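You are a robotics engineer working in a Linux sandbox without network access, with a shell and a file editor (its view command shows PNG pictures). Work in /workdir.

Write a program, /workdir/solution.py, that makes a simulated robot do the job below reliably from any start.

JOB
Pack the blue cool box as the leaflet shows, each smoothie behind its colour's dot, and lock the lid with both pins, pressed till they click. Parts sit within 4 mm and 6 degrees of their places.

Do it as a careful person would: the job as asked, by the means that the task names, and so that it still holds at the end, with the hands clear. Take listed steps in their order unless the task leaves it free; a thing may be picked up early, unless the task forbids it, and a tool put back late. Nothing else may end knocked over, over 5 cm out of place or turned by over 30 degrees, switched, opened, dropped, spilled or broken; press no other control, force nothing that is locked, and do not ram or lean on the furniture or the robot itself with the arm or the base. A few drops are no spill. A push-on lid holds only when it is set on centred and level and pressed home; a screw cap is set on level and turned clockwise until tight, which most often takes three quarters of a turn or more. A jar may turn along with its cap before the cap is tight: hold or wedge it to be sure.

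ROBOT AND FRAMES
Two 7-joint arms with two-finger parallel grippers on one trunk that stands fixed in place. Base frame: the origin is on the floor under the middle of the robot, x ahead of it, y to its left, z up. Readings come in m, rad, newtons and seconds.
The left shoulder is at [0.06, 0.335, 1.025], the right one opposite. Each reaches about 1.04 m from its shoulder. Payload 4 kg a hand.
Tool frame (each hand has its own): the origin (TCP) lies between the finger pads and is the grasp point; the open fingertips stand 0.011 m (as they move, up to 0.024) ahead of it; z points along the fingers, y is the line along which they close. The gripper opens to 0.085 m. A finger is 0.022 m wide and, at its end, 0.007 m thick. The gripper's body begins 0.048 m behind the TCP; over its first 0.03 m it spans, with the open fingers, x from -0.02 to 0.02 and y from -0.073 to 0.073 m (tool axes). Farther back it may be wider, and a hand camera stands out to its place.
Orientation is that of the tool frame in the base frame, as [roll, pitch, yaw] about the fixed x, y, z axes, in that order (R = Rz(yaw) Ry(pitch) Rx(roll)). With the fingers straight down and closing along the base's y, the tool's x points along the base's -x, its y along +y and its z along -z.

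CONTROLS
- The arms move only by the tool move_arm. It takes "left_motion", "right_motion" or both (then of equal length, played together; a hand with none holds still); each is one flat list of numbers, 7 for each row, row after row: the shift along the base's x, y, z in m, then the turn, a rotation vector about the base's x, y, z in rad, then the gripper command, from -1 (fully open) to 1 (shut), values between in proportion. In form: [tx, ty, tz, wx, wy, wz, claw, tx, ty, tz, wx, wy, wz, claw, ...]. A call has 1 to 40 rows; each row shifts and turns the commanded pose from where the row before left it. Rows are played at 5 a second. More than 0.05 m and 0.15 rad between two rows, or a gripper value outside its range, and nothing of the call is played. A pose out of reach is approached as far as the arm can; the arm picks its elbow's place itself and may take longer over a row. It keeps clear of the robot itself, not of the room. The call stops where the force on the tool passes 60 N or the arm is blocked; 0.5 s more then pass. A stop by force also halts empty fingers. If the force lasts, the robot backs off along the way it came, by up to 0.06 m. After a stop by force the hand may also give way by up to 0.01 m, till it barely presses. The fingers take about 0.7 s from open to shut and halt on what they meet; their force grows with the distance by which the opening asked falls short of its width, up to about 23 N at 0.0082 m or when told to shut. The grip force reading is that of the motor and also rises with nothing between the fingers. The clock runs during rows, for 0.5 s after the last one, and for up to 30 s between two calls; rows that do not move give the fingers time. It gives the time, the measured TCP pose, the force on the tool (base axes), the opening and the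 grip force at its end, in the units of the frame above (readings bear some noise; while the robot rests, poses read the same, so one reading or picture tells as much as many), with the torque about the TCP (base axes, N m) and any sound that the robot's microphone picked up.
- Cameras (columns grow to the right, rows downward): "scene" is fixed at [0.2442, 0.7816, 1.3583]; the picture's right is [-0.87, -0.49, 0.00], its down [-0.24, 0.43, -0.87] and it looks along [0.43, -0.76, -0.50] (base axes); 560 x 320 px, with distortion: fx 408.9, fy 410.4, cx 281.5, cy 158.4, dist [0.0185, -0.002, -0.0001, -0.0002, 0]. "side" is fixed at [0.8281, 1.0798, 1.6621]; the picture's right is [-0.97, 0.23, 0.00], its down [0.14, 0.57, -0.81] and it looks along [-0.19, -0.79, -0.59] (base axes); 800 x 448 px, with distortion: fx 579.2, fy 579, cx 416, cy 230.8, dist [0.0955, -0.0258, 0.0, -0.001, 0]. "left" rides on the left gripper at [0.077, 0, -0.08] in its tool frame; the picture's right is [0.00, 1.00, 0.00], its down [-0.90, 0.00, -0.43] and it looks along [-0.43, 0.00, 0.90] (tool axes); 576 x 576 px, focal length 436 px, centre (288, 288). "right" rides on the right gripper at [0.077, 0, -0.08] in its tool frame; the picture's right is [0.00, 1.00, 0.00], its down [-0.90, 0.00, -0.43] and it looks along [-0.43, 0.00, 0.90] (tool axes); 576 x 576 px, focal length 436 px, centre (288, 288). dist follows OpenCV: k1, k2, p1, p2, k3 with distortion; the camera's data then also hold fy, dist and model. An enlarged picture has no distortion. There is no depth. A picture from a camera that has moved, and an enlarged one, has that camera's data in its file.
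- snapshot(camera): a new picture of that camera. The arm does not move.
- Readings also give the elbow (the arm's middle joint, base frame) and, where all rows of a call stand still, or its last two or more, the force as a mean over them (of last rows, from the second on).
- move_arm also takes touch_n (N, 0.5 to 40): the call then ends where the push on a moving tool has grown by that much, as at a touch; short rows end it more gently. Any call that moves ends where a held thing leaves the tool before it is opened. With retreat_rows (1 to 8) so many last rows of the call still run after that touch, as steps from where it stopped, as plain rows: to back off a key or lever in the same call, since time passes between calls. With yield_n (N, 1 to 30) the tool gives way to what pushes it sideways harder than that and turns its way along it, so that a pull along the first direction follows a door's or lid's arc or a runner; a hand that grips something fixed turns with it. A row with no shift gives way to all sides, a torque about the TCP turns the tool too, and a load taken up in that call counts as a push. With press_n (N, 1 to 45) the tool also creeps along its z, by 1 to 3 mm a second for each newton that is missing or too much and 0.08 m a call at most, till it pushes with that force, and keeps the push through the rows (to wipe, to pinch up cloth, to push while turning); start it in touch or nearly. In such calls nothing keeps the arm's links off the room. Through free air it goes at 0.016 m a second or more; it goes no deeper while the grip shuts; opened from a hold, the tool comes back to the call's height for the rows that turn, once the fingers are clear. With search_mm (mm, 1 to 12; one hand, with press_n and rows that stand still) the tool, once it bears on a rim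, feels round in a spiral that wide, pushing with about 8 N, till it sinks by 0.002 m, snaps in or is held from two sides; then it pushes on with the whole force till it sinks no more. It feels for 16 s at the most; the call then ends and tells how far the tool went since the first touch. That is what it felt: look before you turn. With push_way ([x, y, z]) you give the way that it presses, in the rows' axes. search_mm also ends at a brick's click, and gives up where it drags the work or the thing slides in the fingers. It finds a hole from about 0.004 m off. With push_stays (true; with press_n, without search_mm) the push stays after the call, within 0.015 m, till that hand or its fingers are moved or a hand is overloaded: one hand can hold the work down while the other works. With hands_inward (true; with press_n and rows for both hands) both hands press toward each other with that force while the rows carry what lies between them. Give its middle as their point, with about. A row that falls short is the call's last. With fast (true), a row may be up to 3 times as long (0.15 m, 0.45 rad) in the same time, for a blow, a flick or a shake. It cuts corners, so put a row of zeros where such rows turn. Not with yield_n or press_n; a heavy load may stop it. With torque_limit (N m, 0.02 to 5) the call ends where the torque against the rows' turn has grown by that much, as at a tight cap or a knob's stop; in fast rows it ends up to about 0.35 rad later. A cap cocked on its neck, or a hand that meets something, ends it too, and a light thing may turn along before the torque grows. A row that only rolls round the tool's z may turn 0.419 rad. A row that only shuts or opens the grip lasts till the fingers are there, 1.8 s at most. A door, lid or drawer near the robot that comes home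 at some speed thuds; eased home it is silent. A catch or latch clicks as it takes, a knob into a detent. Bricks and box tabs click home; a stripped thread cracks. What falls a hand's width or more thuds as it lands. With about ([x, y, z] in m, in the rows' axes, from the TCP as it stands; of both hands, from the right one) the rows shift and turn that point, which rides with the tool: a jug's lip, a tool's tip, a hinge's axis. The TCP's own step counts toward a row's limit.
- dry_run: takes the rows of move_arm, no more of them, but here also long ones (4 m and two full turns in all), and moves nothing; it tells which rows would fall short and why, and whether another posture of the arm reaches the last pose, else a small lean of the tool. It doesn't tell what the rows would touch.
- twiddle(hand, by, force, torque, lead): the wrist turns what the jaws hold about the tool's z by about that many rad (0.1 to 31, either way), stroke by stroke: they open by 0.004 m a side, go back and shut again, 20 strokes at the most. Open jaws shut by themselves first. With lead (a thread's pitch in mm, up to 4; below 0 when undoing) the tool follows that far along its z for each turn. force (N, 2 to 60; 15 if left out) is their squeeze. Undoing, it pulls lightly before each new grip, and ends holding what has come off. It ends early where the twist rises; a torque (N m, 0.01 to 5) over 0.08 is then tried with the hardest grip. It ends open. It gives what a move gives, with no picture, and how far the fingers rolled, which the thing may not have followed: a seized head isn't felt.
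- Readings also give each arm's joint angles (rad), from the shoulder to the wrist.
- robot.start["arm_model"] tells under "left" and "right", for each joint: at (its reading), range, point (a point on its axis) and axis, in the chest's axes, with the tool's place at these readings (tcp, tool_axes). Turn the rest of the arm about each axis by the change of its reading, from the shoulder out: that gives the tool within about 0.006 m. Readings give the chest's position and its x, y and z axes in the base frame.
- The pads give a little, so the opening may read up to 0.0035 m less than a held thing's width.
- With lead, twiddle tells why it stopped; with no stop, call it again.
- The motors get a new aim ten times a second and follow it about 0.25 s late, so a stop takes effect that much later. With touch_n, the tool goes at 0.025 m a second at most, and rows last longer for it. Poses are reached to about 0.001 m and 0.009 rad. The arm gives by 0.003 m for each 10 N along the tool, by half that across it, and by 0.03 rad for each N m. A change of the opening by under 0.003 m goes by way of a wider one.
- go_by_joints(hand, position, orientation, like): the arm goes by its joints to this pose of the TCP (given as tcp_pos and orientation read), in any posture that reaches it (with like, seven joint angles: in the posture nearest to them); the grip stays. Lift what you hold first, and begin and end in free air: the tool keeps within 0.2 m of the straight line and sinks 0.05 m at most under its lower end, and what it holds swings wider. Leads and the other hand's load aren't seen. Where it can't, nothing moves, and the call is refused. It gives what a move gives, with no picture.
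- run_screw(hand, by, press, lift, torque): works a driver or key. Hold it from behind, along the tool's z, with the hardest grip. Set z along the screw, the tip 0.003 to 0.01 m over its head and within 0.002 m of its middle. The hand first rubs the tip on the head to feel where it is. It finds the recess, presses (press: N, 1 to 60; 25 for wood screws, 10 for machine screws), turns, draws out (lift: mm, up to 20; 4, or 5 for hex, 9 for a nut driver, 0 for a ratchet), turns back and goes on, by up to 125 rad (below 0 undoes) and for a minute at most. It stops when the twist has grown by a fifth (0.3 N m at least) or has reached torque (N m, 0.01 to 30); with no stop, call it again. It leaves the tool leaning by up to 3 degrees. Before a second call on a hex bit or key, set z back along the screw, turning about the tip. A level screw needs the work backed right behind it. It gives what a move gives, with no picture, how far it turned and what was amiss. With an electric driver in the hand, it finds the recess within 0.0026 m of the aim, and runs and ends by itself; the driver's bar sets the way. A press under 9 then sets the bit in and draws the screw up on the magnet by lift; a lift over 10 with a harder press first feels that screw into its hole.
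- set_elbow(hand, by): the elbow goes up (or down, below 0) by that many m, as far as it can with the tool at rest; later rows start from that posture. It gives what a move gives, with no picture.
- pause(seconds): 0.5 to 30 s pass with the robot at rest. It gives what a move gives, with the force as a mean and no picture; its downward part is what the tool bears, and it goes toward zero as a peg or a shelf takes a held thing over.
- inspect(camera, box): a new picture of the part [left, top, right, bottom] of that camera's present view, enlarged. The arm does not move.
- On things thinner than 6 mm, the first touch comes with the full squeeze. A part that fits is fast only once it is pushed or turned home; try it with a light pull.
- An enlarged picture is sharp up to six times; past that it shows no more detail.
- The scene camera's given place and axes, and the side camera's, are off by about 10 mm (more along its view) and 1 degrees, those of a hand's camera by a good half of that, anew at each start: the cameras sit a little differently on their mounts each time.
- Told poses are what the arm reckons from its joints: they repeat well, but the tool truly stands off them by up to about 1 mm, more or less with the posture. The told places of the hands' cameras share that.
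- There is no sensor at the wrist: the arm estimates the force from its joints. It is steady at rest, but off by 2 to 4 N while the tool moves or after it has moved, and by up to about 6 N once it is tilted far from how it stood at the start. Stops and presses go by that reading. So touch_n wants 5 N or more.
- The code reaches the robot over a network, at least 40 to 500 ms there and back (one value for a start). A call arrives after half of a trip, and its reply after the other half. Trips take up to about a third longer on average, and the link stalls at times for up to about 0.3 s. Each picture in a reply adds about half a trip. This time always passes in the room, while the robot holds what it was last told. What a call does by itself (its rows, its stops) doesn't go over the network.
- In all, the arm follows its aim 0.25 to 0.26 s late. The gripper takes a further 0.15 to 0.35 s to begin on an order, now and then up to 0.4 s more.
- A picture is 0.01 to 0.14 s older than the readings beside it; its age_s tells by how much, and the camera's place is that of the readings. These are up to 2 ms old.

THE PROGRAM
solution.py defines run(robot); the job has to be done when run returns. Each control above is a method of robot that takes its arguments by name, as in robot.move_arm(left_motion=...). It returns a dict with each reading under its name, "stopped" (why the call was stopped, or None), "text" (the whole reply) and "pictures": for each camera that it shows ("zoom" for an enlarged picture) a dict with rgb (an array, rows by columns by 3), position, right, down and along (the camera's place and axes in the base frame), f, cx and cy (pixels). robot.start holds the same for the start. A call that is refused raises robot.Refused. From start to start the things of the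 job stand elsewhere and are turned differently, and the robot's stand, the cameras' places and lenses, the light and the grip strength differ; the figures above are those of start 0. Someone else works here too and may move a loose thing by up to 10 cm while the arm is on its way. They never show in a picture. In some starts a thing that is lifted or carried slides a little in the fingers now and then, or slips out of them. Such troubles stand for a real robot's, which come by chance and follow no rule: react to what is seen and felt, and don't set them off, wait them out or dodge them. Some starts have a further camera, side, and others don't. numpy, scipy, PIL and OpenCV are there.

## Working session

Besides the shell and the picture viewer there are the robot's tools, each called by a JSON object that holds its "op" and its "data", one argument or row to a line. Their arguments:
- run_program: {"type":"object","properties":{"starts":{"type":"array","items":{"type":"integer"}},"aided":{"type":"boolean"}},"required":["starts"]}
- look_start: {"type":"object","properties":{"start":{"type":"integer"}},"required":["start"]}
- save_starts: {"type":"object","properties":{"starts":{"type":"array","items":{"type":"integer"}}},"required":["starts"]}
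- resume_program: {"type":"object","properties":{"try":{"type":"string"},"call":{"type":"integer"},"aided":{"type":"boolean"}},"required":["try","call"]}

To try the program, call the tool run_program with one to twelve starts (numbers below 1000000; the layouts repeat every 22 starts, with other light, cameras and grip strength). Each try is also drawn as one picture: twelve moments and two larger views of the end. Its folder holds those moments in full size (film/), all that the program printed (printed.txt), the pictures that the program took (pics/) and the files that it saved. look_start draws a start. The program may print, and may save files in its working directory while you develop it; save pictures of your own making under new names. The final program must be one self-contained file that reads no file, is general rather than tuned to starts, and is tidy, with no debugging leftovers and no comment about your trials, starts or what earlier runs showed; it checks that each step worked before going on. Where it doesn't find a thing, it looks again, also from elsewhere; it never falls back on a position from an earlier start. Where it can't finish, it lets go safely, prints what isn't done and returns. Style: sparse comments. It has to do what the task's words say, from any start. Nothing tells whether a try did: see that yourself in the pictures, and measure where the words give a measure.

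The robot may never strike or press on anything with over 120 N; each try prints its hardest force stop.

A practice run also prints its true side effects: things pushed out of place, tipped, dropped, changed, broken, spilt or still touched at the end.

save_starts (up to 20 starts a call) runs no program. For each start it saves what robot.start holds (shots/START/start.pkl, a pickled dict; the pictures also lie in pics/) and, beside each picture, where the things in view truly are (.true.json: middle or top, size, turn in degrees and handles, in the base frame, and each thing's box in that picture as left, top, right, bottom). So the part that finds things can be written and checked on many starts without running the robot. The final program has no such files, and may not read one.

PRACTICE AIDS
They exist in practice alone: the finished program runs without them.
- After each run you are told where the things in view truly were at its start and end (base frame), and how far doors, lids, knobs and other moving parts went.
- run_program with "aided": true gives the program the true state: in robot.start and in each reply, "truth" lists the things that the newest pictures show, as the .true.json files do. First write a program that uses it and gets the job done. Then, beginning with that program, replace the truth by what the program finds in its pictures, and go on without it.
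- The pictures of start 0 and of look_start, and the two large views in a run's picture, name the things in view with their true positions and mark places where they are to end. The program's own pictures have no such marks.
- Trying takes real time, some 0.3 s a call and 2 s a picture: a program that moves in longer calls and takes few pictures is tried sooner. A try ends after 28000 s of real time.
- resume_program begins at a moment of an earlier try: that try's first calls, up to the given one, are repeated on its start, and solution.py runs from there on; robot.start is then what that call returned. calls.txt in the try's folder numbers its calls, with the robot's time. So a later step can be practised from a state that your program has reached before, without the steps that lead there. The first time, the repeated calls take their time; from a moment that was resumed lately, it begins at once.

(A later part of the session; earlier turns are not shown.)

```bash
cd /workdir && cat src/c_vision.py src/d_arm.py
```

```text
# Vision. Colours are told by the logs of red and blue over green, and of green over white.

COLOURS = {
    'blue': lambda r, b, light: ramp(b - np.maximum(r, 0), 0.04, 0.16) * ramp(b + 0.65 * r, 0.0, 0.05),
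    'cyan': lambda r, b, light: ramp(r, 0.0, -0.08) * ramp(b + 0.65 * r, 0.05, 0.0) * ramp(r + b, -0.5, -0.4),
    'green': lambda r, b, light: ramp(r, 0.0, -0.08) * ramp(r + b, -0.33, -0.48),
    'yellow': lambda r, b, light: ramp(b, -0.42, -0.62) * ramp(r, 0.0, 0.08) * ramp(r, 0.38, 0.28),
    'orange': lambda r, b, light: ramp(r, 0.28, 0.42) * ramp(b + 0.45 * r, -0.03, -0.15),
    'red': lambda r, b, light: ramp(r, 0.35, 0.6) * ramp(b + 0.45 * r, -0.15, -0.03) * ramp(b - 0.15 * r, 0.1, 0.0),
    'purple': lambda r, b, light: ramp(r + b, 0.1, 0.28) * ramp(r, 0.08, 0.18) * ramp(b - 0.35 * r, -0.28, -0.16),
    'white': lambda r, b, light: ramp(np.hypot(r, b), 0.17, 0.09) * ramp(light, -1.1, -0.7),
}


class View:
    def __init__(self, picture, arm, hands):
        self.arm, self.hands = arm, hands
        self.rgb = picture['rgb'].astype(np.float32)
        self.f = picture['f']
        self.centre = np.array([picture['cx'], picture['cy']]) - 0.5
        self.told = shift(picture['position']) @ frame(picture['right'], picture['down'], picture['along'])
        self.masks = {}

    @property
    def pose(self):
        return self.told @ self.arm.mount

    def mask(self, colour):
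        if colour not in self.masks:
            balanced = cv2.GaussianBlur(self.rgb, (0, 0), 0.8) / self.arm.white
            r, g, b = np.moveaxis(np.log(balanced + 0.024), 2, 0)
            self.masks[colour] = COLOURS[colour](r - g, b - g, g).astype(np.float32)
        return self.masks[colour]

    def pixels(self, points):
        return points[..., :2] / np.maximum(points[..., 2:], 0.005) * self.f + self.centre

    def project(self, points):
        return self.pixels(at(inv(self.pose), points))

    def shows(self, uv):
        return np.all((uv > 3) & (uv < np.array(self.rgb.shape[1::-1]) - 4), -1)

    def values(self, image, points):
        """The image's values at the points, zero where they are out of the picture."""
        uv = self.project(points)
        shown = self.shows(uv)
        values = np.zeros(shown.shape + image.shape[2:], np.float32)
        u, v = np.round(uv[shown]).astype(int).T
        values[shown] = image[v, u]
        return values


def sample(image, uv):
    uv = uv.astype(np.float32)
    return cv2.remap(image, uv[..., 0], uv[..., 1], cv2.INTER_LINEAR, borderMode=cv2.BORDER_REPLICATE)


def match_edges(view, seen, covers, colour, points, ways, reach):
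    """Looks across each model edge for the place where the colour ends."""
    local = at(seen, points)
    uv = view.pixels(local)
    shown = view.shows(uv) & (local[:, 2] > 0.02)
    shown &= ~hidden(at(view.pose), at(view.pose, local), np.vstack([view.hands, *covers]))
    points, uv, depth = points[shown], uv[shown], local[shown, 2]
    if not len(points):
        return points, uv, uv, 0
    out = unit(view.pixels(at(seen, points + 1e-4 * ways[shown])) - uv)[:, ::-1] * [-1, 1]
    window = np.maximum(2.0, reach * view.f / depth)[:, None]
    blur = max(1.0, view.f / 1200)
    apart = int(4 * blur)
    half = int(2 * window.max()) + 2 * apart
    steps = np.arange(-half, half + 1) / 2
    line = uv[:, None] + steps[None, :, None] * out[:, None]
    slope = 2 * blur * norm(gaussian_filter1d(sample(view.rgb, line), 1.5 * blur, axis=1, order=1))
    member = sample(view.mask(colour), line)
    ends = np.roll(member, apart, 1) - np.roll(member, -apart, 1)
    peak = (slope >= np.roll(slope, 1, 1)) & (slope > np.roll(slope, -1, 1)) & (slope > 3)
    usable = peak & (ends > 0.4) & (abs(steps) <= window) & view.shows(line)
    score = usable * ends * np.sqrt(slope) * np.exp(-0.5 * (steps / window) ** 2)
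    rows = np.flatnonzero(score.max(1) > 0)
    k = score[rows].argmax(1)
    a, b, c = (slope[rows, k + d] for d in (-1, 0, 1))
    found = uv[rows] + out[rows] * (steps[k] + 0.25 * (a - c) / (a - 2 * b + c))[:, None]
    return points[rows], found, out[rows], len(points)


def fit(terms, spread, reach):
    """Fits small pose changes so that model edges lie on picture edges that are at most reach away.

    A term is (view, edges, covers, seen); seen maps the changes to the model's pose in the camera's
    frame. spread gives each change's likely size, in mm and degrees. Returns the changes and, for
    each term, how many of its edge points agree and how many are in sight.
    """
    spread = np.array(spread) * np.repeat([MM, DEG], 3)
    free = np.flatnonzero(spread)
    x = np.zeros(len(free))

    def changes(x):
        full = np.zeros(spread.size)
        full[free] = x
        return [shift(v[:3]) @ turn(*v[3:]) for v in full.reshape(spread.shape) * spread]

    def errors(x):
        moved = changes(x)
        return np.concatenate([((view.pixels(at(seen(*moved), points)) - found) * out).sum(1)
                               for (view, _, _, seen), (points, found, out) in zip(terms, matches)])

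    for window in np.geomspace(reach, 0.0012, 3 + int(reach / 0.004)):
        matches, shown, scale = [], [], []
        for view, edges, covers, seen in terms:
            T = seen(*changes(x))
            *lists, counts = zip(*(match_edges(view, T, covers, *edge, window) for edge in edges(at(inv(T)))))
            matches.append([np.vstack(values) for values in lists])
            shown.append(sum(counts))
            scale.append(np.maximum(0.6, 0.3 * window * view.f / at(T, matches[-1][0])[:, 2]))
        scale = np.concatenate(scale)
        error = errors(x)
        J = np.column_stack([(errors(x + 0.01 * e) - error) / 0.01 for e in np.eye(len(x))])
        for _ in range(5):
            weighted = J.T / (scale ** 2 + error ** 2) / 4
            x = x - np.linalg.solve(weighted @ J + np.eye(len(x)), weighted @ error + x)
            error = errors(x)
    owner = np.repeat(range(len(terms)), [len(points) for points, _, _ in matches])
    return changes(x), np.bincount(owner[abs(error) < 2.5 * scale], minlength=len(terms)), np.array(shown)


Guess = namedtuple('Guess', 'edges pose pivot spread covers')


def track(views, guesses, reach):
    """Better poses for the guesses, in the first view's terms, and the share of each outline that is seen."""
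    def seen(v, g):
        back, pivot = inv(views[v].pose), guesses[g].pivot
        local = inv(pivot) @ guesses[g].pose
        return lambda *change: back @ change[v] @ pivot @ change[len(views) + g] @ local

    slack = [0] + [0.5 if view.arm is views[0].arm else 1.5 for view in views[1:]]
    terms = [(view, guess.edges, guess.covers, seen(v, g))
             for g, guess in enumerate(guesses) for v, view in enumerate(views)]
    changes, *counts = fit(terms, [[s, s, s, 0, 0, 0] for s in slack] + [g.spread for g in guesses], reach)
    agree, shown = np.reshape(counts, (2, len(guesses), -1)).sum(2)
    return [(g.pivot @ change @ inv(g.pivot) @ g.pose, share)
            for g, change, share in zip(guesses, changes[len(views):], agree / np.maximum(shown, 15))]


def likeliest(views, guess, changes, reach):
    """The guess, or where one of the changes round its pivot leads if that fits clearly better."""
    best, least = guess, track(views, [guess], reach)[0][1] + 0.07
    for change in changes if least < 0.92 else ():
        moved = guess._replace(pose=guess.pivot @ change @ inv(guess.pivot) @ guess.pose)
        pose, share = track(views, [moved], reach)[0]
        if share > least:
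            best, least = guess._replace(pose=pose), share
    return best


def refine(views, part, spread, reach, covers=(), changes=()):
    """Tracks one part; spread is taken round its middle, along its heading, length and the vertical."""
    guess = Guess(part.kind.edges, part.pose, shift(part.middle) @ turn(z=heading(part.pose)), spread, covers)
    pose, share = track(views, [likeliest(views, guess, changes, reach) if changes else guess], reach)[0]
    return Part(part.kind, pose), share


def box_guess(box, play):
    return Guess(box_edges, box, raised(box, RIM), [play, play, 0.5, 0, 0, play / 3], ())


def spot_box(view, table):
    """A rough pose of the box: where a blue ring with a pale inside lies at the rim's height."""
    eye, ahead = at(view.pose), view.pose[:3, 2]
    middle = eye + ahead * (table + RIM - eye[2]) / ahead[2]
    grid = np.stack(np.mgrid[-170:170, -170:170, 0:1], -1)[:, :, 0] * 0.002
    blue = view.values(view.mask('blue'), grid + middle)
    best, pose = 0.35, None
    for yaw in np.arange(-80, 81, 2) * DEG:
        x, y, _ = np.moveaxis(abs(at(turn(z=-yaw), grid[100:241, 100:241])), 2, 0)
        out = np.maximum(x - 0.055, y - 0.108)
        ring, inside = (out > 0) & (out < 0.008), (out < 0) & (out > -0.012)
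        template = (ring / ring.sum() - inside / inside.sum()).astype(np.float32)
        _, score, _, (j, i) = cv2.minMaxLoc(cv2.matchTemplate(blue, template, cv2.TM_CCORR))
        if score > best:
            best, pose = score, shift(grid[i + 70, j + 70] + middle - RIM * UP) @ turn(z=yaw)
    return pose


def calibrate(arm, sightings, play):
    """Fits the camera's seat on the hand to views of the box; a sighting is a rough pose and its views.

    Returns the box's pose in the last sighting, or None where the views don't agree.
    """
    def seen(view, box, k, v):
        back = inv(view.told)
        return lambda mount, level, *change: inv(mount) @ back @ level @ box @ change[k] @ change[-1 - v]

    shots = [(view, box, k) for k, (box, views) in enumerate(sightings) for view in views]
    terms = [(shot[0], box_edges, (), seen(*shot, v)) for v, shot in enumerate(shots)]
    spread = [[5, 5, 5, 0.5, 0.5, 0.5], [0, 0, play, 0, 0, 0]] + [[play, play, 0, 0, 0, play / 3]] * len(sightings)
    spread += [[0.4, 0.4, 0.4, 0.05, 0.05, 0.05]] * len(shots)
    (mount, level, *change), agree, shown = fit(terms, spread, 0.02)
    if np.any(agree < 0.4 * shown):
        return None
    arm.mount = mount
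    box, views = sightings[-1]
    box = level @ box @ change[len(sightings) - 1]
    liner = at(box, rim_line(53.8, 106.7)[0])
    whites = np.vstack([view.values(view.rgb, liner) for view in views])
    arm.white = np.median(whites[whites.any(1)], 0)
    return box


def likeness(kind, view, spots, turns):
    """How well the kind's shape, in each of the turns, matches its colour round each of the spots."""
    middle = spots.mean(0)
    half, cell = 24, kind.radius / 19
    size = half + int(norm(spots - middle).max() / cell * 1.2) + 2
    centre = view.project(middle)
    pitch = cell * view.f / at(inv(view.pose), middle)[2]
    grid = np.stack(np.meshgrid(*[np.arange(-size, size + 1)] * 2), -1)
    patch = sample(cv2.GaussianBlur(view.mask(kind.colour), (0, 0), pitch / 3), centre + grid * pitch)
    places = (view.project(spots)[None] - centre) / pitch + size - half
    scores = []
    for R in turns:
        seen = inv(view.pose) @ shift(middle) @ R @ shift(-kind.middle)
        shape = np.zeros((6 * half + 3,) * 2, np.float32)
        for colour, corners in kind.layers(at(inv(seen)))[::-1]:
            uv = 3 * ((view.pixels(at(seen, corners)) - centre) / pitch + half) + 1.5
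            cv2.fillConvexPoly(shape, cv2.convexHull(uv.astype(np.int32)), float(colour == kind.colour))
        halo = cv2.dilate(shape, np.ones((13, 13), np.uint8)) - shape
        template = shape / max(shape.sum(), 1) - halo / max(halo.sum(), 1)
        template = 9 * cv2.resize(template, (2 * half + 1,) * 2, interpolation=cv2.INTER_AREA)
        scores.append(sample(cv2.matchTemplate(patch, template, cv2.TM_CCORR), places)[0])
    return np.array(scores)


def rough_poses(kind, views, centre, known, fallen):
    """Likely poses of the kind round a place on the table, upright or fallen, outside the known solids."""
    across = np.arange(-0.24, 0.24, 0.005 if fallen else 0.003)
    levels = np.arange(0, 0.17, 0.006) if fallen else [kind.middle[2] + 0.006]
    spots = np.stack(np.meshgrid(across, across, levels), -1).reshape(-1, 3) + centre
    hits = sum(view.values(cv2.dilate(view.mask(kind.colour), np.ones((7, 7))), spots) > 0.7 for view in views)
    spots, hits = spots[hits >= 2], hits[hits >= 2]
    new = ~within(spots, known, 0.006)
    spots, hits = spots[new], hits[new]
    if fallen:
        turns = [turn(z=yaw * DEG) @ turn(y=tip * DEG) for yaw in range(0, 360, 12) for tip in range(10, 180, 20)]
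    else:
        turns = [turn(z=yaw * DEG) for yaw in range(0, 1 if kind.is_round else 180, 4)]
    groups = np.unique(np.floor(spots / 0.06), axis=0, return_inverse=True)[1].ravel()
    found = []
    for group in np.argsort(-np.bincount(groups, hits - 1.9))[:10 if fallen else 30]:
        near = spots[groups == group]
        scores = np.mean([likeness(kind, view, near, turns) for view in views], 0)
        for k in np.argsort(-scores.max(1))[:3 if fallen else 1]:
            found.append((scores[k].max(), shift(near[scores[k].argmax()]) @ turns[k] @ shift(-kind.middle)))
    return [pose for score, pose in sorted(found, key=lambda f: -f[0])[:8] if score > 0.25]


def straightened(part):
    """Takes a slight tilt for none, and gives a round part's free turn a level y axis."""
    kind, axis = part.kind, part.pose[:3, 2]
    if tilt(part.pose) < (8 if kind.is_round else 2) * DEG:
        R = turn(z=0 if kind.is_round else heading(part.pose))
    elif kind.is_round:
        R = turn(z=np.arctan2(axis[1], axis[0])) @ turn(y=tilt(part.pose))
    else:
        return part
    return Part(kind, shift(part.middle) @ R @ shift(-kind.middle))


def find_parts(kinds, views, centre, known, fallen):
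    """The parts of these kinds that the views show round a place on the table, the surest first."""
    def fitted(part, changes=()):
        covers = [known] if fallen or part.kind.stand is None else [known, part.pose @ part.kind.stand]
        tip = 12 if fallen else 1 if part.kind.is_round else 4
        return refine(views, part, [8, 8, 8, tip, tip, 8], 0.008, covers, changes)

    found = []
    for kind in kinds:
        poses = rough_poses(kind, views, centre, known, fallen)
        if fallen and kind in (SHORT, LONG):
            poses += [pose @ about(kind.middle, turn(x=np.pi)) for pose in poses]
        found += [fitted(Part(kind, pose)) for pose in poses]
    parts = []
    for part, share in sorted(found, key=lambda f: -f[1]):
        if share > 0.3 and not any(within(part.middle[None], other.solids, 0.012)[0]
                                   for other in parts if other.kind.colour == part.kind.colour):
            part, share = fitted(part, [shift(0, y * MM, 0) for y in (-24, -12, 12, 24) if not part.kind.is_round])
            if share > 0.45:
                parts.append(straightened(part))
    return parts


# The arms

class Arm:
    def __init__(self, robot, name):
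        self.robot, self.name = robot, name
        self.side = 1 if name == 'left' else -1
        self.shoulder = np.array([0.06, 0.33 * self.side, 1.025])
        self.reply = robot.start
        self.claw = -1.0
        self.other = None
        self.held = None
        self.origin = None
        self.clicks = 0
        self.mount = np.eye(4)
        self.white = np.array([190.0, 170.0, 148.0], np.float32)
        self.first = View(robot.start['pictures'][name], self, None)
        self.camera = inv(self.pose) @ self.first.told

    def read(self, key):
        return np.array(self.reply[f'{self.name}_{key}'], float)

    @property
    def pose(self):
        T = shift(self.read('tcp_pos'))
        T[:3, :3] = Rotation.from_euler('xyz', self.read('orientation')).as_matrix()
        return T

    @property
    def gap(self):
        return float(np.clip(self.read('finger_gap'), 0, FULL_GAP))

    @property
    def solids(self):
        return self.pose @ hand(self.gap)

    @property
    def load(self):
        """The held part where it is now; held keeps it in the tool's frame."""
        return Part(self.held.kind, self.pose @ self.held.pose)

    def stretch(self, T):
        return at(T, [0, 0, -HAND_LENGTH]) - self.shoulder

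    def wrist(self, T):
        """The angles of the last three joints in a pose, with the elbow at its highest."""
        stretch = self.stretch(T)
        hinge = unit(np.cross(UP, stretch))
        bend = (norm(stretch) ** 2 + FOREARM ** 2 - UPPER_ARM ** 2) / (2 * norm(stretch) * FOREARM)
        forearm = at(turn(*hinge * np.arccos(np.clip(bend, -1, 1))), unit(stretch))
        R = np.array([np.cross(hinge, forearm), hinge, forearm]) @ T[:3, :3]
        return np.array([np.arctan2(R[1, 2], R[0, 2]), tilt(R), np.arctan2(-R[2, 1], R[2, 0])])

    def strain(self, *poses):
        """How awkward the first pose is; endless if any is out of reach."""
        if not all(0.28 < norm(self.stretch(T)) < WRIST_REACH for T in poses):
            return np.inf
        twist, bend, roll = abs(self.wrist(poses[0]))
        if twist > 2.3 or not 0.3 < bend < 1.95 or roll > 2.75:
            return np.inf
        return 1 + poses[0][2, 2] + 0.05 * roll ** 2 + 2 * max(0, 0.6 - bend)

    def drawn_in(self, T, spare=0.0):
        """The pose, shifted level toward the shoulder as far as it takes to reach it."""
        x, y, z = self.stretch(T)
        excess = np.hypot(x, y) - np.sqrt(max((WRIST_REACH - spare) ** 2 - z ** 2, 0))
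        return shift(-max(excess, 0) * unit(np.array([x, y, 0]))) @ T

    def rows(self, goals, step):
        """Rows through the goals; the hand rolls the way round that its joints allow."""
        rows, here = [], self.pose
        for goal in goals:
            tip = swing(here[:3, 2], goal[:3, 2])
            roll = heading(inv(turn(*tip) @ here) @ goal)
            expected = (self.wrist(goal) - self.wrist(here)) @ [0.6, 0, 1]
            roll += 2 * np.pi * round((expected - roll) / (2 * np.pi))
            way = at(goal) - at(here)
            n = int(max(norm(way) / step, np.hypot(roll, norm(tip)) / 0.14)) + 1
            turns = [turn(*(tip * k / n)) @ turn(*(here[:3, 2] * roll * k / n)) for k in range(n + 1)]
            rows += [np.r_[way / n, rotvec(b @ inv(a))] for a, b in zip(turns, turns[1:])]
            here = goal
        return rows

    def motion(self, rows):
        return {f'{self.name}_motion': [float(v) for row in rows for v in (*row, self.claw)]}

    def rehearse(self, rows):
        while len(rows) > 40:
            pairs = zip(rows[::2], rows[1::2] + [np.zeros(6)])
            rows = [np.r_[a[:3] + b[:3], rotvec(turn(*b[3:]) @ turn(*a[3:]))] for a, b in pairs]
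        return self.robot.dry_run(**self.motion(rows))['text']

    def play(self, rows, **options):
        """False if the rows were stopped or fell short."""
        for k in range(0, len(rows), 40):
            self.reply = self.robot.move_arm(**self.motion(rows[k:k + 40]), **options)
            self.clicks += any(sound in self.reply['text'] for sound in ('snap', 'click'))
            if self.held and (self.gap < 0.0012 or 'left the tool' in self.reply['text']):
                name, self.held = self.held.kind.name, None
                raise Trouble(f'the {name} slipped out of the {self.name} hand')
            if self.reply['stopped'] or 'out of reach' in self.reply['text']:
                return False
        return True

    def move(self, *goals, step=0.03, **options):
        return self.play(self.rows(goals, step), **options)

    def raise_elbow(self):
        """Keeps the elbow over the line from shoulder to wrist, clear of walls and of the other arm."""
        axis = unit(self.stretch(self.pose))
        out = self.read('elbow') - self.shoulder
        out -= axis * (out @ axis)
        sag = norm(out) * norm(axis[:2]) - out[2]
        if sag > 0.008:
            self.reply = self.robot.set_elbow(hand=self.name, by=float(min(sag + 0.01, 0.2)))

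    def travel(self, goal, level, step=0.04):
        """Goes up to the level, across and down to the goal; False if the arm can't."""
        if not self.held:
            self.raise_elbow()
        here = self.pose
        goals = [raised(here, 0.02)] if here[2, 3] < level - 0.02 else []
        goals += [self.drawn_in(raised(T, max(0, level - T[2, 3]))) for T in (here, goal)] + [goal]
        rows = self.rows(goals, step)
        verdict = self.rehearse(rows)
        if 'fall short' not in verdict:
            return self.play(rows)
        if 'another posture' not in verdict or self.strain(self.drawn_in(goal, 0.001)) == np.inf:
            return False
        self.move(*goals[:-3], self.drawn_in(raised(goals[-3], 0.06)), step=step)
        return self.change_posture(self.drawn_in(raised(goals[-2], 0.06), 0.01)) and self.move(*goals[-2:], step=step)

    def change_posture(self, goal):
        angles = Rotation.from_matrix(goal[:3, :3]).as_euler('xyz')
        x, y, _ = self.stretch(goal)
        like = np.r_[np.arctan2(-y, x), 0.5, 0, 1.4, self.wrist(goal)]
        try:
            self.reply = self.robot.go_by_joints(hand=self.name, position=at(goal).tolist(),
                                                 orientation=angles.tolist(), like=like.tolist())
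        except self.robot.Refused:
            return False
        return not self.reply['stopped']

    def grip(self, gap):
        self.claw = 1 - 2 * min(gap, FULL_GAP) / FULL_GAP
        self.play([np.zeros(6)] * 2)

    def let_go(self):
        self.held = None
        self.grip(self.gap + 0.008)

    def look(self, points=None):
        """A picture, enlarged to the given points if there are any."""
        hands = np.vstack([self.solids, self.other.solids])
        if points is None:
            return View(self.robot.snapshot(camera=self.name)['pictures'][self.name], self, hands)
        uv = self.first.pixels(at(inv(self.pose @ self.camera @ self.mount), points))
        size = len(self.first.rgb)
        half = int(np.clip(np.ptp(uv, axis=0).max() / 2 + 15, size / 12, size / 2))
        u, v = np.clip((uv.min(0) + uv.max(0)) / 2, half, size - half).astype(int).tolist()
        reply = self.robot.inspect(camera=self.name, box=[u - half, v - half, u + half, v + half])
        return View(reply['pictures']['zoom'], self, hands)

    def aimed(self, point, distance, facing):
        """The tool pose, turned like facing, whose camera has the point in the middle of its picture."""
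        return shift(point - at(facing @ self.camera, distance * UP)) @ facing
```

```bash
cd /workdir && cat dev/mk.sh dev/wrap.py dev/drop.py dev/p1.py dev/sm.sh dev/ev.sh dev/u.py dev/t14.py dev/env.py
```

```text
#!/bin/bash
cd /workdir; cat src/*.py $@ dev/wrap.py > solution.py; python3 -c "import ast;ast.parse(open('solution.py').read())"

import pickle as _pk, traceback as _tb, time as _tm, sys as _sys
KINDS={'short divider':SHORT,'long divider':LONG,'ice pack':ICE,'cool box lid':LID,'locking pin':PIN,**{k.name+' bottle':k for k in SMOOTHIES}}
np.set_printoptions(suppress=True,linewidth=200)
NOTES=[]; _R=[None]; HOOK=globals().get('HOOK')
def _centre(p): return at(p.pose,(p.kind.corners.min(0)+p.kind.corners.max(0))/2-(.002*UP if p.kind is LID else 0))
def _err(p):
    s=f"{p.kind.name} {np.round(_centre(p),3)} tilt {tilt(p.pose)/DEG:.1f} yaw {heading(p.pose)/DEG:.1f}"
    c=[t for tr in _R[0].truths[::-1] for t in tr if KINDS.get(t['name']) is p.kind]
    if not c: return s
    t=min(c,key=lambda t:norm(t['centre']-_centre(p)))
    return s+f" | err {np.round((_centre(p)-t['centre'])*1000,1)} true tilt {t['tilt']} yaw {t['yaw']}"
def _where():
    f=_sys._getframe(2); out=[]
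    while f:
        if isinstance(f.f_locals.get('self'),Job) and f.f_code.co_name not in('do','pack','bring','pick','looks','go','employ','<listcomp>','looks_down','w'): out.append(f.f_code.co_name)
        f=f.f_back
    return '/'.join(out[::-1])
class _Log:
    def __init__(s, robot):
        s._r=robot; s.start=robot.start; s.Refused=robot.Refused; s.log=[]; s.n=0; s.last=robot.start; s.truths=[]; s.job=None
    def __getattr__(s,name):
        f=getattr(s._r,name)
        def call(**kw):
            tag=_where()
            r=HOOK(s,name,kw,tag) if HOOK else None
            r=r or f(**kw); s.n+=1
            if name in('snapshot','inspect'):
                s.truths=(s.truths+[r.get('truth') or []])[-3:]
                pic=list(r['pictures'].values())[0]
                s.log.append(dict(n=s.n,tag=tag,cam=kw['camera'],pic={k:v for k,v in pic.items() if k!='rgb'},read={k:v for k,v in s.last.items() if k not in('pictures','arm_model','truth','text')},truth=r.get('truth')))
                print(f'   #{s.n} pic{len(s.log)-1} {kw["camera"]} {tag}')
            elif name=='dry_run':
                if 'fall short' in r['text']: print(f'   #{s.n} DRY {tag}',r['text'][:300])
            else:
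                s.last=r
                h='left' if 'left_motion' in kw or kw.get('hand')=='left' else 'right'
                extra=[l[:170] for l in r['text'].split('\n') if not l.startswith(('left_','right_','chest','time','hardest','stops so')) and 'joints allow' not in l]
                print(f'   #{s.n} {h[0]} {tag} t',r['time'],r[h+'_tcp_pos'],r[h+'_orientation'],'F',r[h+'_wrist_force'],'gap',r[h+'_finger_gap'],{k:v for k,v in kw.items() if 'motion' not in k} or '',extra or '')
            return r
        return call
def _idx(views): return [v.idx for v in views]
def _patch(owner,name,after):
    f=owner[name] if isinstance(owner,dict) else getattr(owner,name)
    def w(*a,**k):
        r=f(*a,**k); after(r,*a,**k); return r
    owner.__setitem__(name,w) if isinstance(owner,dict) else setattr(owner,name,w)
def _a_look(r,arm,*a): r.idx=len(_R[0].log)-1
def _a_cal(r,arm,s,play):
    print('CAL',arm.name,np.round(at(arm.mount)*1000,1),np.round(rotvec(arm.mount)*1000,1),None if r is None else (np.round(at(r)*1000,1),round(heading(r)/DEG,2)),arm.white,[t['centre'] for tr in _R[0].truths for t in tr if t['name']=='blue cool box'][-1:])
    NOTES.append(('calin',arm.name,[(b,_idx(v)) for b,v in s],play))
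    if r is not None: NOTES.extend([('cal',arm.name,arm.mount,r),('white',arm.name,arm.white)])
_depth=[0]
def _a_track(r,views,guesses,reach):
    if _depth[0]: return
    tag=_where()
    NOTES.append(('track',tag,_idx(views),[(getattr(getattr(g.edges,'__self__',None),'name','box'),*g[1:]) for g in guesses],reach,r))
    for g,(pose,share) in zip(guesses,r):
        k=getattr(g.edges,'__self__',None); d=inv(g.pivot)@pose@inv(g.pose)@g.pivot
        print(' TRACK',tag,_idx(views),f'share {share:.2f} moved',np.round(at(d)*1000,1),np.round(rotvec(d)/DEG,1),_err(Part(k,pose)) if k else f'box {np.round(at(pose),4)}')
_fp=find_parts
def find_parts(kinds,views,centre,known,fallen):
    _depth[0]=1; t=_tm.process_time(); r=_fp(kinds,views,centre,known,fallen); _depth[0]=0
    NOTES.append(('find',[k.name for k in kinds],_idx(views),centre,known,fallen,[(p.kind.name,p.pose) for p in r]))
    print('FIND',_idx(views),'fallen' if fallen else 'upright',f'{_tm.process_time()-t:.1f}s')
    for p in r: print(' FOUND',_err(p))
    return r
_lk=likeliest
def likeliest(views,guess,changes,reach):
    d=_depth[0]; _depth[0]=1; r=_lk(views,guess,changes,reach); _depth[0]=d
    if r is not guess and not d: m=inv(guess.pivot)@r.pose@inv(guess.pose)@guess.pivot; print('JUMP',np.round(at(m)*1000,1),np.round(rotvec(m)/DEG,1))
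    return r
_patch(Arm,'look',_a_look); _patch(globals(),'calibrate',_a_cal); _patch(globals(),'track',_a_track)
_patch(Job,'choose',lambda r,job,place:print('=====',r[0].name,_err(r[1]),'grip',np.round(at(r[2].pose)*1000),np.round(r[2].pose[:3,2],2),r[2][1:],r[3]))
_patch(Job,'is_seated',lambda r,job,place:print('SEATED',place.kind.name,r))
_patch(Job,'__init__',lambda r,job,robot:setattr(robot,'job',job))
_lg=Arm.let_go
def _let_go(arm):
    j=_R[0].job
    if arm.held and j.todo: print(' RELEASE',np.round(at(inv(j.box),at(arm.load.pose))*1000-at(j.todo[0].pose)*1000,1))
    _lg(arm)
Arm.let_go=_let_go
_run=run
def run(robot):
    L=_R[0]=_Log(robot); t=_tm.process_time()
    try: _run(L)
    except Exception: print(_tb.format_exc())
    finally:
        _pk.dump((L.log,NOTES),open('log.pkl','wb')); print('CPU',_tm.process_time()-t); print(' '*2500+'end')


import random as _rd
_drop=dict(done=set(),rng=None)
def HOOK(s,name,kw,tag):
    """Test only: opens the hand part-way through the first carry of some parts."""
    j=s.job
    if _drop['rng'] is None: _drop['rng']=_rd.Random(int(s.start['pictures']['left']['rgb'].sum())+SEED)
    R=_drop['rng']
    if name!='move_arm' or tag!='insert/carry' or len(j.todo) in _drop['done']: return None
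    _drop['done'].add(len(j.todo))
    if R.random()>PROB.get(j.todo[0].kind.name.split()[-1],0): return None
    key=[k for k in kw if 'motion' in k][0]; rows=np.reshape(kw[key],(-1,7))
    n=R.randint(3,max(4,int(len(rows)*FRAC)))
    rows=np.vstack([rows[:n],np.zeros((3,7))]); rows[n:,6]=-1
    print('INJECTED DROP',j.todo[0].kind.name,n)
    r=dict(s._r.move_arm(**{key:rows.ravel().tolist()})); r['text']+='\nleft the tool'
    return r

SEED=1; FRAC=.8; PROB=dict(divider=.5,pack=.7,smoothie=.3,lid=.7,pin=.7)
#!/bin/bash
for p in /workdir/runs/$1_start*; do echo -n "## $(basename $p) leant $(grep -c leant $p/printed.txt) dry $(grep -c DRY $p/printed.txt) search $(grep -c search_mm $p/printed.txt) snaps $(grep -c 'heard: snap' $p/printed.txt): "; grep -v -e '^ ' -e '^CAL' -e '^=====' -e 'SEATED' -e '^FIND' $p/printed.txt | cut -c1-110 | sed 's/; looking again.//; s/  */ /g; s/ out of the .* hand//; s/^the //' | uniq -c | sed -e 's/^ *1 //; s/^ *//' | tr '\n' '|'; echo; done
#!/bin/bash
for d in "$@"; do for p in /workdir/runs/$d; do echo "## $(basename $p)"; grep -v -e '^ TRACK' -e '^ FOUND' -e 'SEATED.*True' -e '^ RELEASE' -e '^CAL' -e '^=====' -e '^   #.* pic' -e '^  *end' -e 'FIND.*upright' -e 'DRY set_up' -e '^CPU' -e 'fallen 0\.' $p/printed.txt | grep -v -E '^   #.* gap [0-9.-]+ (\{[^}]*\})? *$' | grep -v -E "press t.*touch_n': 18\}.*snap" | sed -E -e 's/\] \[-?[0-9.]+, -?[0-9.]+, -?[0-9.]+\] F/] F/' -e 's/  */ /g' -e 's/ \((left|right) hand\): the force on the tool changed.*/ TOUCH/' -e 's/; the commanded.*//' | cut -c1-200; done; done
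import pickle,glob,cv2,numpy as np,json,os
def load(run):
    d=glob.glob(f'/workdir/runs/{run}')[0]
    log,notes=pickle.load(open(d+'/log.pkl','rb'))
    fs=sorted([f for f in glob.glob(d+'/pics/*.png') if not os.path.basename(f).startswith('000_')],key=lambda f:int(os.path.basename(f).split('_')[0]))
    fs=fs[-len(log):]
    for l,f in zip(log,fs): l['file']=f
    return log,notes
def pic(l):
    return dict(l['pic'],rgb=cv2.imread(l['file'])[...,::-1].copy())
def mont(ims,cols,out='/workdir/dev/a.png',sc=1):
    ims=[cv2.resize(i,None,fx=sc,fy=sc,interpolation=cv2.INTER_AREA) if sc!=1 else i for i in ims]
    H=max(i.shape[0] for i in ims);W=max(i.shape[1] for i in ims)
    ims=[cv2.copyMakeBorder(i,0,H-i.shape[0],0,W-i.shape[1],0) for i in ims]
    while len(ims)%cols: ims.append(np.zeros_like(ims[0]))
    cv2.imwrite(out,np.vstack([np.hstack(ims[i:i+cols]) for i in range(0,len(ims),cols)]))
if __name__=='__main__':
    import sys
    log,_=load(sys.argv[1]); ims=[]
    for k in sys.argv[4:]:
        for i in (range(*map(int,k.split(':'))) if ':' in k else [int(k)]):
            if i>=len(log): break
            im=cv2.imread(log[i]['file']); cv2.putText(im,f"{i} {log[i]['cam']} {log[i]['tag']}",(4,20),0,.7,(0,255,255),2); ims.append(im)
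    mont(ims,int(sys.argv[2]),sc=float(sys.argv[3]))
from env import *
def truth_for(log,idx): return [t for i in idx for t in (log[i]['truth'] or [])]
def views(log,notes,upto,idx):
    A=arms(notes[:upto]); return [V(log[i],A) for i in idx]
if __name__=='__main__':
  ims=[]
  for run in sys.argv[1:]:
    run,_,only=run.partition(':')
    log,notes=load(run)
    for j,n in enumerate(notes):
        if n[0]!='find' or only and n[2][0]!=int(only): continue
        _,kinds,idx,centre,known,fallen,old=n
        vs=views(log,notes,j,idx); t=time.time()
        r=find_parts([BYNAME[k] for k in kinds],vs,centre,known,fallen)
        print(run,idx,fallen,f'{time.time()-t:.1f}s')
        for p in r: print('  ',p.kind.name,np.round(p.middle,3),err(p,truth_for(log,idx)))
        if only and r or only and fallen: ims+=[overlay(v,[(p.pose,p.kind.edges) for p in r],covers=[known]) for v in vs]
  if ims: mont(ims,3)
import sys,glob,pickle,time; sys.path.insert(0,'/workdir/dev')
from u import *
for f in sorted(glob.glob('/workdir/src/*.py')): exec(compile(open(f).read(),f,'exec'))
np.set_printoptions(suppress=True,linewidth=200)
class FakeArm:
    def __init__(s,name): s.name=name; s.mount=np.eye(4); s.white=np.array([190,170,148],np.float32)
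def arms(notes):
    A={n:FakeArm(n) for n in('left','right')}
    for n in notes:
        if n[0]=='cal': A[n[1]].mount=n[2]; A[n[1]].box=n[3]
        if n[0]=='white': A[n[1]].white=n[2]
    return A
def tcp(l,n=None):
    n=n or l['cam']; T=shift(l['read'][n+'_tcp_pos']); T[:3,:3]=Rotation.from_euler('xyz',l['read'][n+'_orientation']).as_matrix(); return T
def V(l,A): return View(pic(l),A[l['cam']],np.vstack([tcp(l,n)@hand(min(.085,max(0,l['read'][n+'_finger_gap']))) for n in A]))
def rect(v,o,u,w,ur,wr,sc=5,grid=10):
    U,V=np.meshgrid(np.arange(ur[0],ur[1],1/sc),np.arange(wr[1],wr[0],-1/sc))
    P=np.array(o)+(U[...,None]*u+V[...,None]*w)/1000
    uv=v.project(P).astype(np.float32)
    im=cv2.remap((255*(v.rgb[...,::-1]/255.)**.7).astype(np.uint8),uv[...,0],uv[...,1],cv2.INTER_CUBIC)
    for a in range(-200,200,grid):
        c=int(round((a-ur[0])*sc)); r=int(round((wr[1]-a)*sc))
        cv2.putText(im,str(a),(c-8,12),0,.35,(0,255,255)); cv2.putText(im,str(a),(0,r+3),0,.35,(0,255,255))
        for b in range(-200,200,grid): cv2.circle(im,(c,int(round((wr[1]-b)*sc))),1,(255,0,0),-1)
    return im
def overlay(v,items,sc=1,covers=(),txt=''):
    im=cv2.resize((255*(v.rgb[...,::-1]/255)**.8).astype(np.uint8),None,fx=sc,fy=sc,interpolation=cv2.INTER_CUBIC)
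    def dots(uv,c):
        for p in uv[v.shows(uv)]: cv2.circle(im,tuple(np.round(((p+.5)*sc-.5)*16).astype(int).tolist()),18,c,-1,cv2.LINE_AA,4)
    for T,edges in items:
        seen=inv(v.pose)@T
        for col,P,W in edges(at(inv(seen))):
            ok=~hidden(at(v.pose),at(T,P),np.vstack([v.hands,*covers]))
            dots(v.pixels(at(seen,P[ok])),(255,0,255)); m=match_edges(v,seen,covers,col,P,W,.0012); dots(v.pixels(at(seen,m[0])),(0,255,0))
    cv2.putText(im,txt,(4,20),0,.7,(0,255,255),2)
    return im
KINDS={'short divider':SHORT,'long divider':LONG,'ice pack':ICE,'cool box lid':LID,'locking pin':PIN,**{k.name+' bottle':k for k in SMOOTHIES}}
BYNAME={k.name:k for k in KINDS.values()}
def tframe(t):
    a=t['yaw']+(0 if t['name']=='ice pack' else 90)
    if 'bottle' in t['name'] or 'pin' in t['name']: a=0
    T=shift(t['centre'][:2],t['foot_top_z'][0])@turn(z=a*DEG)
    if 'divider' in t['name'] and 2<=t['tilt']<=8: T=T@shift(0,0,.0375)@turn(y=-t['tilt']*DEG)@shift(0,0,-.0375)
    return T
def centre_of(p): return at(p.pose,(p.kind.corners.min(0)+p.kind.corners.max(0))/2-(.002*UP if p.kind is LID else 0))
def err(p,truth):
    c=[t for t in truth if KINDS.get(t['name']) is p.kind]
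    if not c: return 'no truth'
    t=min(c,key=lambda t:norm(t['centre']-centre_of(p)))
    return f"err {np.round((centre_of(p)-t['centre'])*1000,1)} tilt {tilt(p.pose)/DEG:.1f}/{t['tilt']}"+('' if p.kind.is_round else f" dyaw {((heading(p.pose)-heading(tframe(t)))/DEG+90)%180-90:.1f}")
```

```bash
cd /workdir && dev/ev.sh 012_start0 | head -70; grep -e FOUND -e '=====' -e '^FIND' runs/012_start0/printed.txt | cut -c1-190 | tail -50
```

```text
## 012_start0
INJECTED DROP short divider 3
 #70 l insert/carry t 116.7 [0.595, 0.2141, 0.9014] F [0.8, 0.8, -0.2] gap 0.0848 ['left the tool']
the short divider slipped out of the left hand; looking again.
SEATED short divider False
FIND [22, 23, 24] fallen 18.3s
 #105 l insert t 195.9 [0.5829, -0.0456, 0.8315] F [1.6, 1.4, 1.0] gap 0.0028 {'touch_n': 6} ["stopped in row 24 TOUCH
INJECTED DROP short divider 11
 #144 r insert/carry t 258.0 [0.6265, -0.0117, 0.9698] F [-0.8, -0.7, 0.0] gap 0.0852 ['left the tool']
the short divider slipped out of the right hand; looking again.
SEATED short divider False
FIND [40, 41, 42] fallen 16.8s
 #170 DRY take/reach_for right hand would fall short: row 28, 29, 30 (row 28: the arm would meet the other arm; short by 0.016 m and 0.122 rad; no clear posture reaches the last pose from here; it doe
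the right arm cannot get to where it is needed; looking again.
SEATED short divider False
FIND [47, 48, 49] fallen 16.5s
 #195 DRY take/reach_for right hand would fall short: row 28, 29, 30 (row 28: the arm would meet the other arm; short by 0.017 m and 0.14 rad; no clear posture reaches the last pose from here; it does
the right arm cannot get to where it is needed; looking again.
SEATED short divider False
FIND [54, 55, 56] fallen 14.8s
 #220 DRY take/reach_for right hand would fall short: row 27, 28, 29, 30 (row 27: the arm would meet the other arm; short by 0.003 m and 0.017 rad; no clear posture reaches the last pose from here; it
the right arm cannot get to where it is needed; looking again.
SEATED short divider False
FIND [61, 62, 63] fallen 16.9s
 #245 DRY take/reach_for right hand would fall short: row 28, 29, 30 (row 28: the arm would meet the other arm; short by 0.017 m and 0.14 rad; no clear posture reaches the last pose from here; it does
the right arm cannot get to where it is needed; looking again.
SEATED short divider False
FIND [68, 69, 70] fallen 18.9s
 #271 DRY take/reach_for right hand would fall short: row 28, 29, 30 (row 28: the arm would meet the other arm; short by 0.017 m and 0.14 rad; no clear posture reaches the last pose from here; it does
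the right arm cannot get to where it is needed; looking again.
SEATED short divider False
FIND [75, 76, 77] fallen 16.1s
 #297 DRY take/reach_for right hand would fall short: row 27, 28, 29, 30 (row 27: the arm would meet the other arm; short by 0.005 m and 0.035 rad; no clear posture reaches the last pose from here; it
the right arm cannot get to where it is needed; looking again.
SEATED short divider False
Stopped: the short divider could not be put in its place. Not done: short divider, long divider, ice pack, ice pack, green smoothie, green smoothie, yellow smoothie, yellow smoothie, purple smoothie, 
===== left short divider [0.59  0.356 0.785] tilt 3.1 yaw 1.2 | err [ 0.9 -0.4 -0.2] true tilt 3 yaw -89.0 grip [-0.  0. 79.] [ 0. -0. -1.] (0.003, 0.016, 0.0) 0
===== left short divider [0.54  0.312 0.785] tilt 172.5 yaw 1.1 | err [-26.3  95.5  -1.8] true tilt 44 yaw -89.0 grip [-0. 47. -2.] [ 0.   -0.5   0.87] (0.003, 0.017, 1.0) 0
FIND [40, 41, 42] upright 5.1s
 FOUND ice pack [0.641 0.357 0.798] tilt 0.0 yaw 1.1 | err [ 0.5 -0.2 -0.7] true tilt 0 yaw 1.0
 FOUND ice pack [0.643 0.221 0.798] tilt 0.0 yaw 1.1 | err [ 0.4 -0.5 -0.9] true tilt 0 yaw 1.0
 FOUND lid [0.774 0.291 0.772] tilt 0.0 yaw 1.2 | err [ 0.2 -0.6  0.2] true tilt 0 yaw -89.0
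FIND [40, 41, 42] fallen 16.8s
 FOUND short divider [0.57  0.217 0.788] tilt 36.3 yaw -178.8 | err [ 0.6 -0.3 -0.7] true tilt 37 yaw -89.0
 FOUND long divider [0.746 0.084 0.745] tilt 92.1 yaw -32.4 | err [ 0.7 -1.4 -0.8] true tilt 92 yaw -123.0
===== right short divider [0.57  0.217 0.788] tilt 36.3 yaw -178.8 | err [ 0.6 -0.3 -0.7] true tilt 37 yaw -89.0 grip [ 0.  0. 79.] [-0. -0. -1.] (0.003, 0.016, 0.0) 0
FIND [47, 48, 49] upright 4.5s
 FOUND ice pack [0.641 0.357 0.798] tilt 0.0 yaw 1.1 | err [ 0.5 -0.3 -0.6] true tilt 0 yaw 1.0
 FOUND ice pack [0.643 0.22  0.798] tilt 0.0 yaw 1.1 | err [ 0.4 -0.6 -0.7] true tilt 0 yaw 1.0
 FOUND lid [0.774 0.291 0.772] tilt 0.0 yaw 1.2 | err [ 0.3 -0.8  0.2] true tilt 0 yaw -89.0
FIND [47, 48, 49] fallen 16.5s
 FOUND short divider [0.57  0.217 0.788] tilt 36.7 yaw -178.8 | err [ 0.8 -0.3 -0.9] true tilt 37 yaw -89.0
 FOUND long divider [0.746 0.084 0.746] tilt 93.0 yaw -32.6 | err [ 1.2 -1.1 -0.3] true tilt 92 yaw -123.0
===== right short divider [0.57  0.217 0.788] tilt 36.7 yaw -178.8 | err [ 0.8 -0.3 -0.9] true tilt 37 yaw -89.0 grip [ 0.  0. 79.] [-0. -0. -1.] (0.003, 0.016, 0.0) 0
FIND [54, 55, 56] upright 4.4s
 FOUND ice pack [0.64  0.357 0.798] tilt 0.0 yaw 1.1 | err [ 0.5 -0.2 -0.6] true tilt 0 yaw 1.0
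 FOUND ice pack [0.643 0.221 0.798] tilt 0.0 yaw 1.1 | err [ 0.4 -0.5 -0.8] true tilt 0 yaw 1.0
 FOUND lid [0.774 0.291 0.772] tilt 0.0 yaw -178.9 | err [ 0.2 -0.7  0.2] true tilt 0 yaw -89.0
FIND [54, 55, 56] fallen 14.8s
 FOUND short divider [0.57  0.217 0.788] tilt 36.4 yaw -178.8 | err [ 0.7 -0.2 -0.8] true tilt 37 yaw -89.0
 FOUND long divider [0.745 0.084 0.745] tilt 91.7 yaw -32.3 | err [ 0.2 -1.3 -0.7] true tilt 92 yaw -123.0
===== right short divider [0.57  0.217 0.788] tilt 36.4 yaw -178.8 | err [ 0.7 -0.2 -0.8] true tilt 37 yaw -89.0 grip [ 0.  0. 79.] [-0. -0. -1.] (0.003, 0.016, 0.0) 0
FIND [61, 62, 63] upright 4.7s
 FOUND ice pack [0.64  0.357 0.798] tilt 0.0 yaw 1.1 | err [ 0.5 -0.2 -0.7] true tilt 0 yaw 1.0
 FOUND ice pack [0.643 0.221 0.798] tilt 0.0 yaw 1.1 | err [ 0.3 -0.4 -0.8] true tilt 0 yaw 1.0
 FOUND lid [0.774 0.291 0.772] tilt 0.0 yaw 1.2 | err [ 0.2 -0.7  0.1] true tilt 0 yaw -89.0
FIND [61, 62, 63] fallen 16.9s
 FOUND short divider [0.57  0.217 0.788] tilt 36.5 yaw -178.8 | err [ 0.7 -0.2 -0.8] true tilt 37 yaw -89.0
 FOUND long divider [0.745 0.084 0.745] tilt 91.8 yaw -32.3 | err [ 0.3 -1.3 -0.8] true tilt 92 yaw -123.0
===== right short divider [0.57  0.217 0.788] tilt 36.5 yaw -178.8 | err [ 0.7 -0.2 -0.8] true tilt 37 yaw -89.0 grip [ 0.  0. 79.] [-0. -0. -1.] (0.003, 0.016, 0.0) 0
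FIND [68, 69, 70] upright 5.4s
 FOUND ice pack [0.64  0.357 0.798] tilt 0.0 yaw 1.1 | err [ 0.4 -0.3 -0.6] true tilt 0 yaw 1.0
 FOUND ice pack [0.643 0.22  0.798] tilt 0.0 yaw 1.1 | err [ 0.3 -0.5 -1. ] true tilt 0 yaw 1.0
 FOUND lid [0.774 0.291 0.772] tilt 0.0 yaw 1.2 | err [ 0.1 -0.7  0.2] true tilt 0 yaw -89.0
FIND [68, 69, 70] fallen 18.9s
 FOUND short divider [0.57  0.217 0.788] tilt 36.4 yaw -178.8 | err [ 0.6 -0.2 -0.5] true tilt 37 yaw -89.0
 FOUND long divider [0.745 0.084 0.745] tilt 91.9 yaw -32.3 | err [ 0.3 -1.3 -0.8] true tilt 92 yaw -123.0
===== right short divider [0.57  0.217 0.788] tilt 36.4 yaw -178.8 | err [ 0.6 -0.2 -0.5] true tilt 37 yaw -89.0 grip [ 0.  0. 79.] [-0. -0. -1.] (0.003, 0.016, 0.0) 0
FIND [75, 76, 77] upright 5.4s
 FOUND ice pack [0.641 0.357 0.799] tilt 0.0 yaw 1.2 | err [ 0.5 -0.3 -0.5] true tilt 0 yaw 1.0
 FOUND ice pack [0.643 0.221 0.798] tilt 0.0 yaw 1.1 | err [ 0.3 -0.3 -0.6] true tilt 0 yaw 1.0
 FOUND lid [0.774 0.291 0.772] tilt 0.0 yaw -178.9 | err [ 0.2 -0.6  0.2] true tilt 0 yaw -89.0
FIND [75, 76, 77] fallen 16.1s
 FOUND short divider [0.57  0.217 0.789] tilt 36.5 yaw -178.8 | err [ 0.7 -0.3 -0.5] true tilt 37 yaw -89.0
 FOUND long divider [0.745 0.084 0.745] tilt 91.9 yaw -32.3 | err [ 0.4 -1.2 -0.7] true tilt 92 yaw -123.0
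===== right short divider [0.57  0.217 0.789] tilt 36.5 yaw -178.8 | err [ 0.7 -0.3 -0.5] true tilt 37 yaw -89.0 grip [ 0.  0. 79.] [-0. -0. -1.] (0.003, 0.016, 0.0) 0
```

```bash
cd /workdir && grep -e FOUND -e '=====' -e '^FIND' -e TRACK -e SEATED runs/012_start0/printed.txt | cut -c1-200 | sed -n 8,40p; cd dev && python3 t14.py 012_start0:22
```

```text
 FOUND ice pack [0.644 0.221 0.798] tilt 0.0 yaw 1.2 | err [ 0.6 -0.4 -0.8] true tilt 0 yaw 1.0
===== left short divider [0.593 0.22  0.784] tilt 3.0 yaw 1.1 | err [ 0.7 -0.2 -0.7] true tilt 3 yaw -89.0 grip [ 0.  0. 79.] [-0. -0. -1.] (0.003, 0.016, 0.0) 0
 TRACK take/reach_for [17] share 0.67 moved [-0.1 -5.9  0. ] [ 0.  -0.  -0.1] short divider [0.593 0.214 0.784] tilt 3.0 yaw 1.0 | err [ 0.7 -6.1 -0.7] true tilt 3 yaw -89.0
 TRACK find_box/follow_box [18] share 0.96 moved [ 0.1 -0.   0.8] [ 0.  0. -0.] box [ 0.5882 -0.0187  0.7416]
 TRACK is_seated [19, 20, 21] share 0.00 moved [-0. -0. -0.] [0. 0. 0.] short divider [ 0.588 -0.045  0.791] tilt 0.0 yaw 90.3 | err [  22.3 -262.2    4.1] true tilt 44 yaw -89.0
SEATED short divider False
FIND [22, 23, 24] upright 9.3s
 FOUND short divider [0.59  0.356 0.785] tilt 3.1 yaw 1.2 | err [ 0.9 -0.4 -0.2] true tilt 3 yaw -89.0
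 FOUND ice pack [0.641 0.357 0.799] tilt 0.0 yaw 1.1 | err [ 0.6 -0.3 -0.3] true tilt 0 yaw 1.0
 FOUND ice pack [0.644 0.221 0.798] tilt 0.0 yaw 1.1 | err [ 0.5 -0.4 -0.6] true tilt 0 yaw 1.0
 FOUND lid [0.774 0.291 0.772] tilt 0.0 yaw 1.2 | err [ 0.3 -0.7  0.4] true tilt 0 yaw -89.0
FIND [22, 23, 24] fallen 18.3s
 FOUND short divider [0.54  0.312 0.785] tilt 172.5 yaw 1.1 | err [-49.3 -43.5   0.2] true tilt 3 yaw -89.0
 FOUND short divider [0.564 0.217 0.787] tilt 47.8 yaw -178.8 | err [-1.7 -0.2 -0.3] true tilt 44 yaw -89.0
===== left short divider [0.59  0.356 0.785] tilt 3.1 yaw 1.2 | err [ 0.9 -0.4 -0.2] true tilt 3 yaw -89.0 grip [-0.  0. 79.] [ 0. -0. -1.] (0.003, 0.016, 0.0) 0
 TRACK take/reach_for [25] share 0.62 moved [-0.8 -4.   0. ] [ 0.  0. -1.] short divider [0.589 0.352 0.785] tilt 3.1 yaw 0.2 | err [ 0.1 -4.4 -0.2] true tilt 3 yaw -89.0
 TRACK insert/measure [26, 27] share 0.77 moved [ 4.3 -0.  -1. ] [ 0.1  0.  -0.3] short divider [ 0.593 -0.046  0.916] tilt 0.3 yaw -89.5 | err [-0.1 -0.5 -0.1] true tilt 0 yaw -180.0
 TRACK insert/measure [26, 27] share 0.91 moved [-0.7 -0.3 -1.9] [0. 0. 0.] box [ 0.5874 -0.0189  0.7397]
 TRACK is_seated [28, 29, 30] share 0.53 moved [-0.4 -0.  -0.4] [-0.2 -0.3 -0. ] short divider [ 0.588 -0.046  0.789] tilt 0.4 yaw 90.3 | err [ 0.6  0.1 -1.2] true tilt 0 yaw -180.0
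SEATED short divider True
===== left short divider [0.54  0.312 0.785] tilt 172.5 yaw 1.1 | err [-26.3  95.5  -1.8] true tilt 44 yaw -89.0 grip [-0. 47. -2.] [ 0.   -0.5   0.87] (0.003, 0.017, 1.0) 0
 TRACK take/reach_for [31] share 0.57 moved [-0.8  0.6 -0. ] [ 0.  -0.  -0.1] short divider [0.539 0.313 0.785] tilt 172.5 yaw 1.0 | err [-27.1  96.1  -1.8] true tilt 44 yaw -89.0
 TRACK hand_over/measure [32, 33] share 0.71 moved [-0.6 -0.2 -2.1] [-0.2  0.2  0.2] short divider [ 0.737 -0.017  1.001] tilt 171.9 yaw 1.0 | err [150.2  28.7 211.3] true tilt 0 yaw -180.0
 TRACK hand_over/take/reach_for [34, 35] share 0.82 moved [-1.9 -2.4 -2.1] [ 0.2 -0.2  0.1] short divider [ 0.738 -0.02   0.998] tilt 81.0 yaw 57.4 | err [151.3  25.9 208. ] true tilt 0 yaw -180.0
 TRACK find_box/follow_box [36] share 0.94 moved [ 0.2 -0.2  0.2] [ 0.   0.  -0.1] box [ 0.5876 -0.0192  0.7399]
 TRACK is_seated [37, 38, 39] share 0.00 moved [ 0.6 -0.7 -0. ] [ 0.  0. -0.] short divider [0.588 0.008 0.789] tilt 0.0 yaw 90.3 | err [ 1.2 53.9 -0.6] true tilt 0 yaw -180.0
SEATED short divider False
FIND [40, 41, 42] upright 5.1s
 FOUND ice pack [0.641 0.357 0.798] tilt 0.0 yaw 1.1 | err [ 0.5 -0.2 -0.7] true tilt 0 yaw 1.0
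 FOUND ice pack [0.643 0.221 0.798] tilt 0.0 yaw 1.1 | err [ 0.4 -0.5 -0.9] true tilt 0 yaw 1.0
 FOUND lid [0.774 0.291 0.772] tilt 0.0 yaw 1.2 | err [ 0.2 -0.6  0.2] true tilt 0 yaw -89.0
FIND [40, 41, 42] fallen 16.8s
 FOUND short divider [0.57  0.217 0.788] tilt 36.3 yaw -178.8 | err [ 0.6 -0.3 -0.7] true tilt 37 yaw -89.0
012_start0 [22, 23, 24] False 9.2s
   short divider [0.59  0.356 0.785] err [ 0.9 -0.4 -0.2] tilt 3.1/3 dyaw 0.2
   ice pack [0.641 0.357 0.818] err [ 0.6 -0.3 -0.3] tilt 0.0/0 dyaw 0.1
   ice pack [0.644 0.221 0.818] err [ 0.5 -0.4 -0.6] tilt 0.0/0 dyaw 0.1
   lid [0.774 0.291 0.79 ] err [ 0.3 -0.7  0.4] tilt 0.0/0 dyaw 0.2
012_start0 [22, 23, 24] True 17.0s
   short divider [0.54  0.312 0.785] err [-49.3 -43.5   0.2] tilt 172.5/3 dyaw 0.1
   short divider [0.564 0.217 0.787] err [-1.7 -0.2 -0.3] tilt 47.8/44 dyaw 0.2
```

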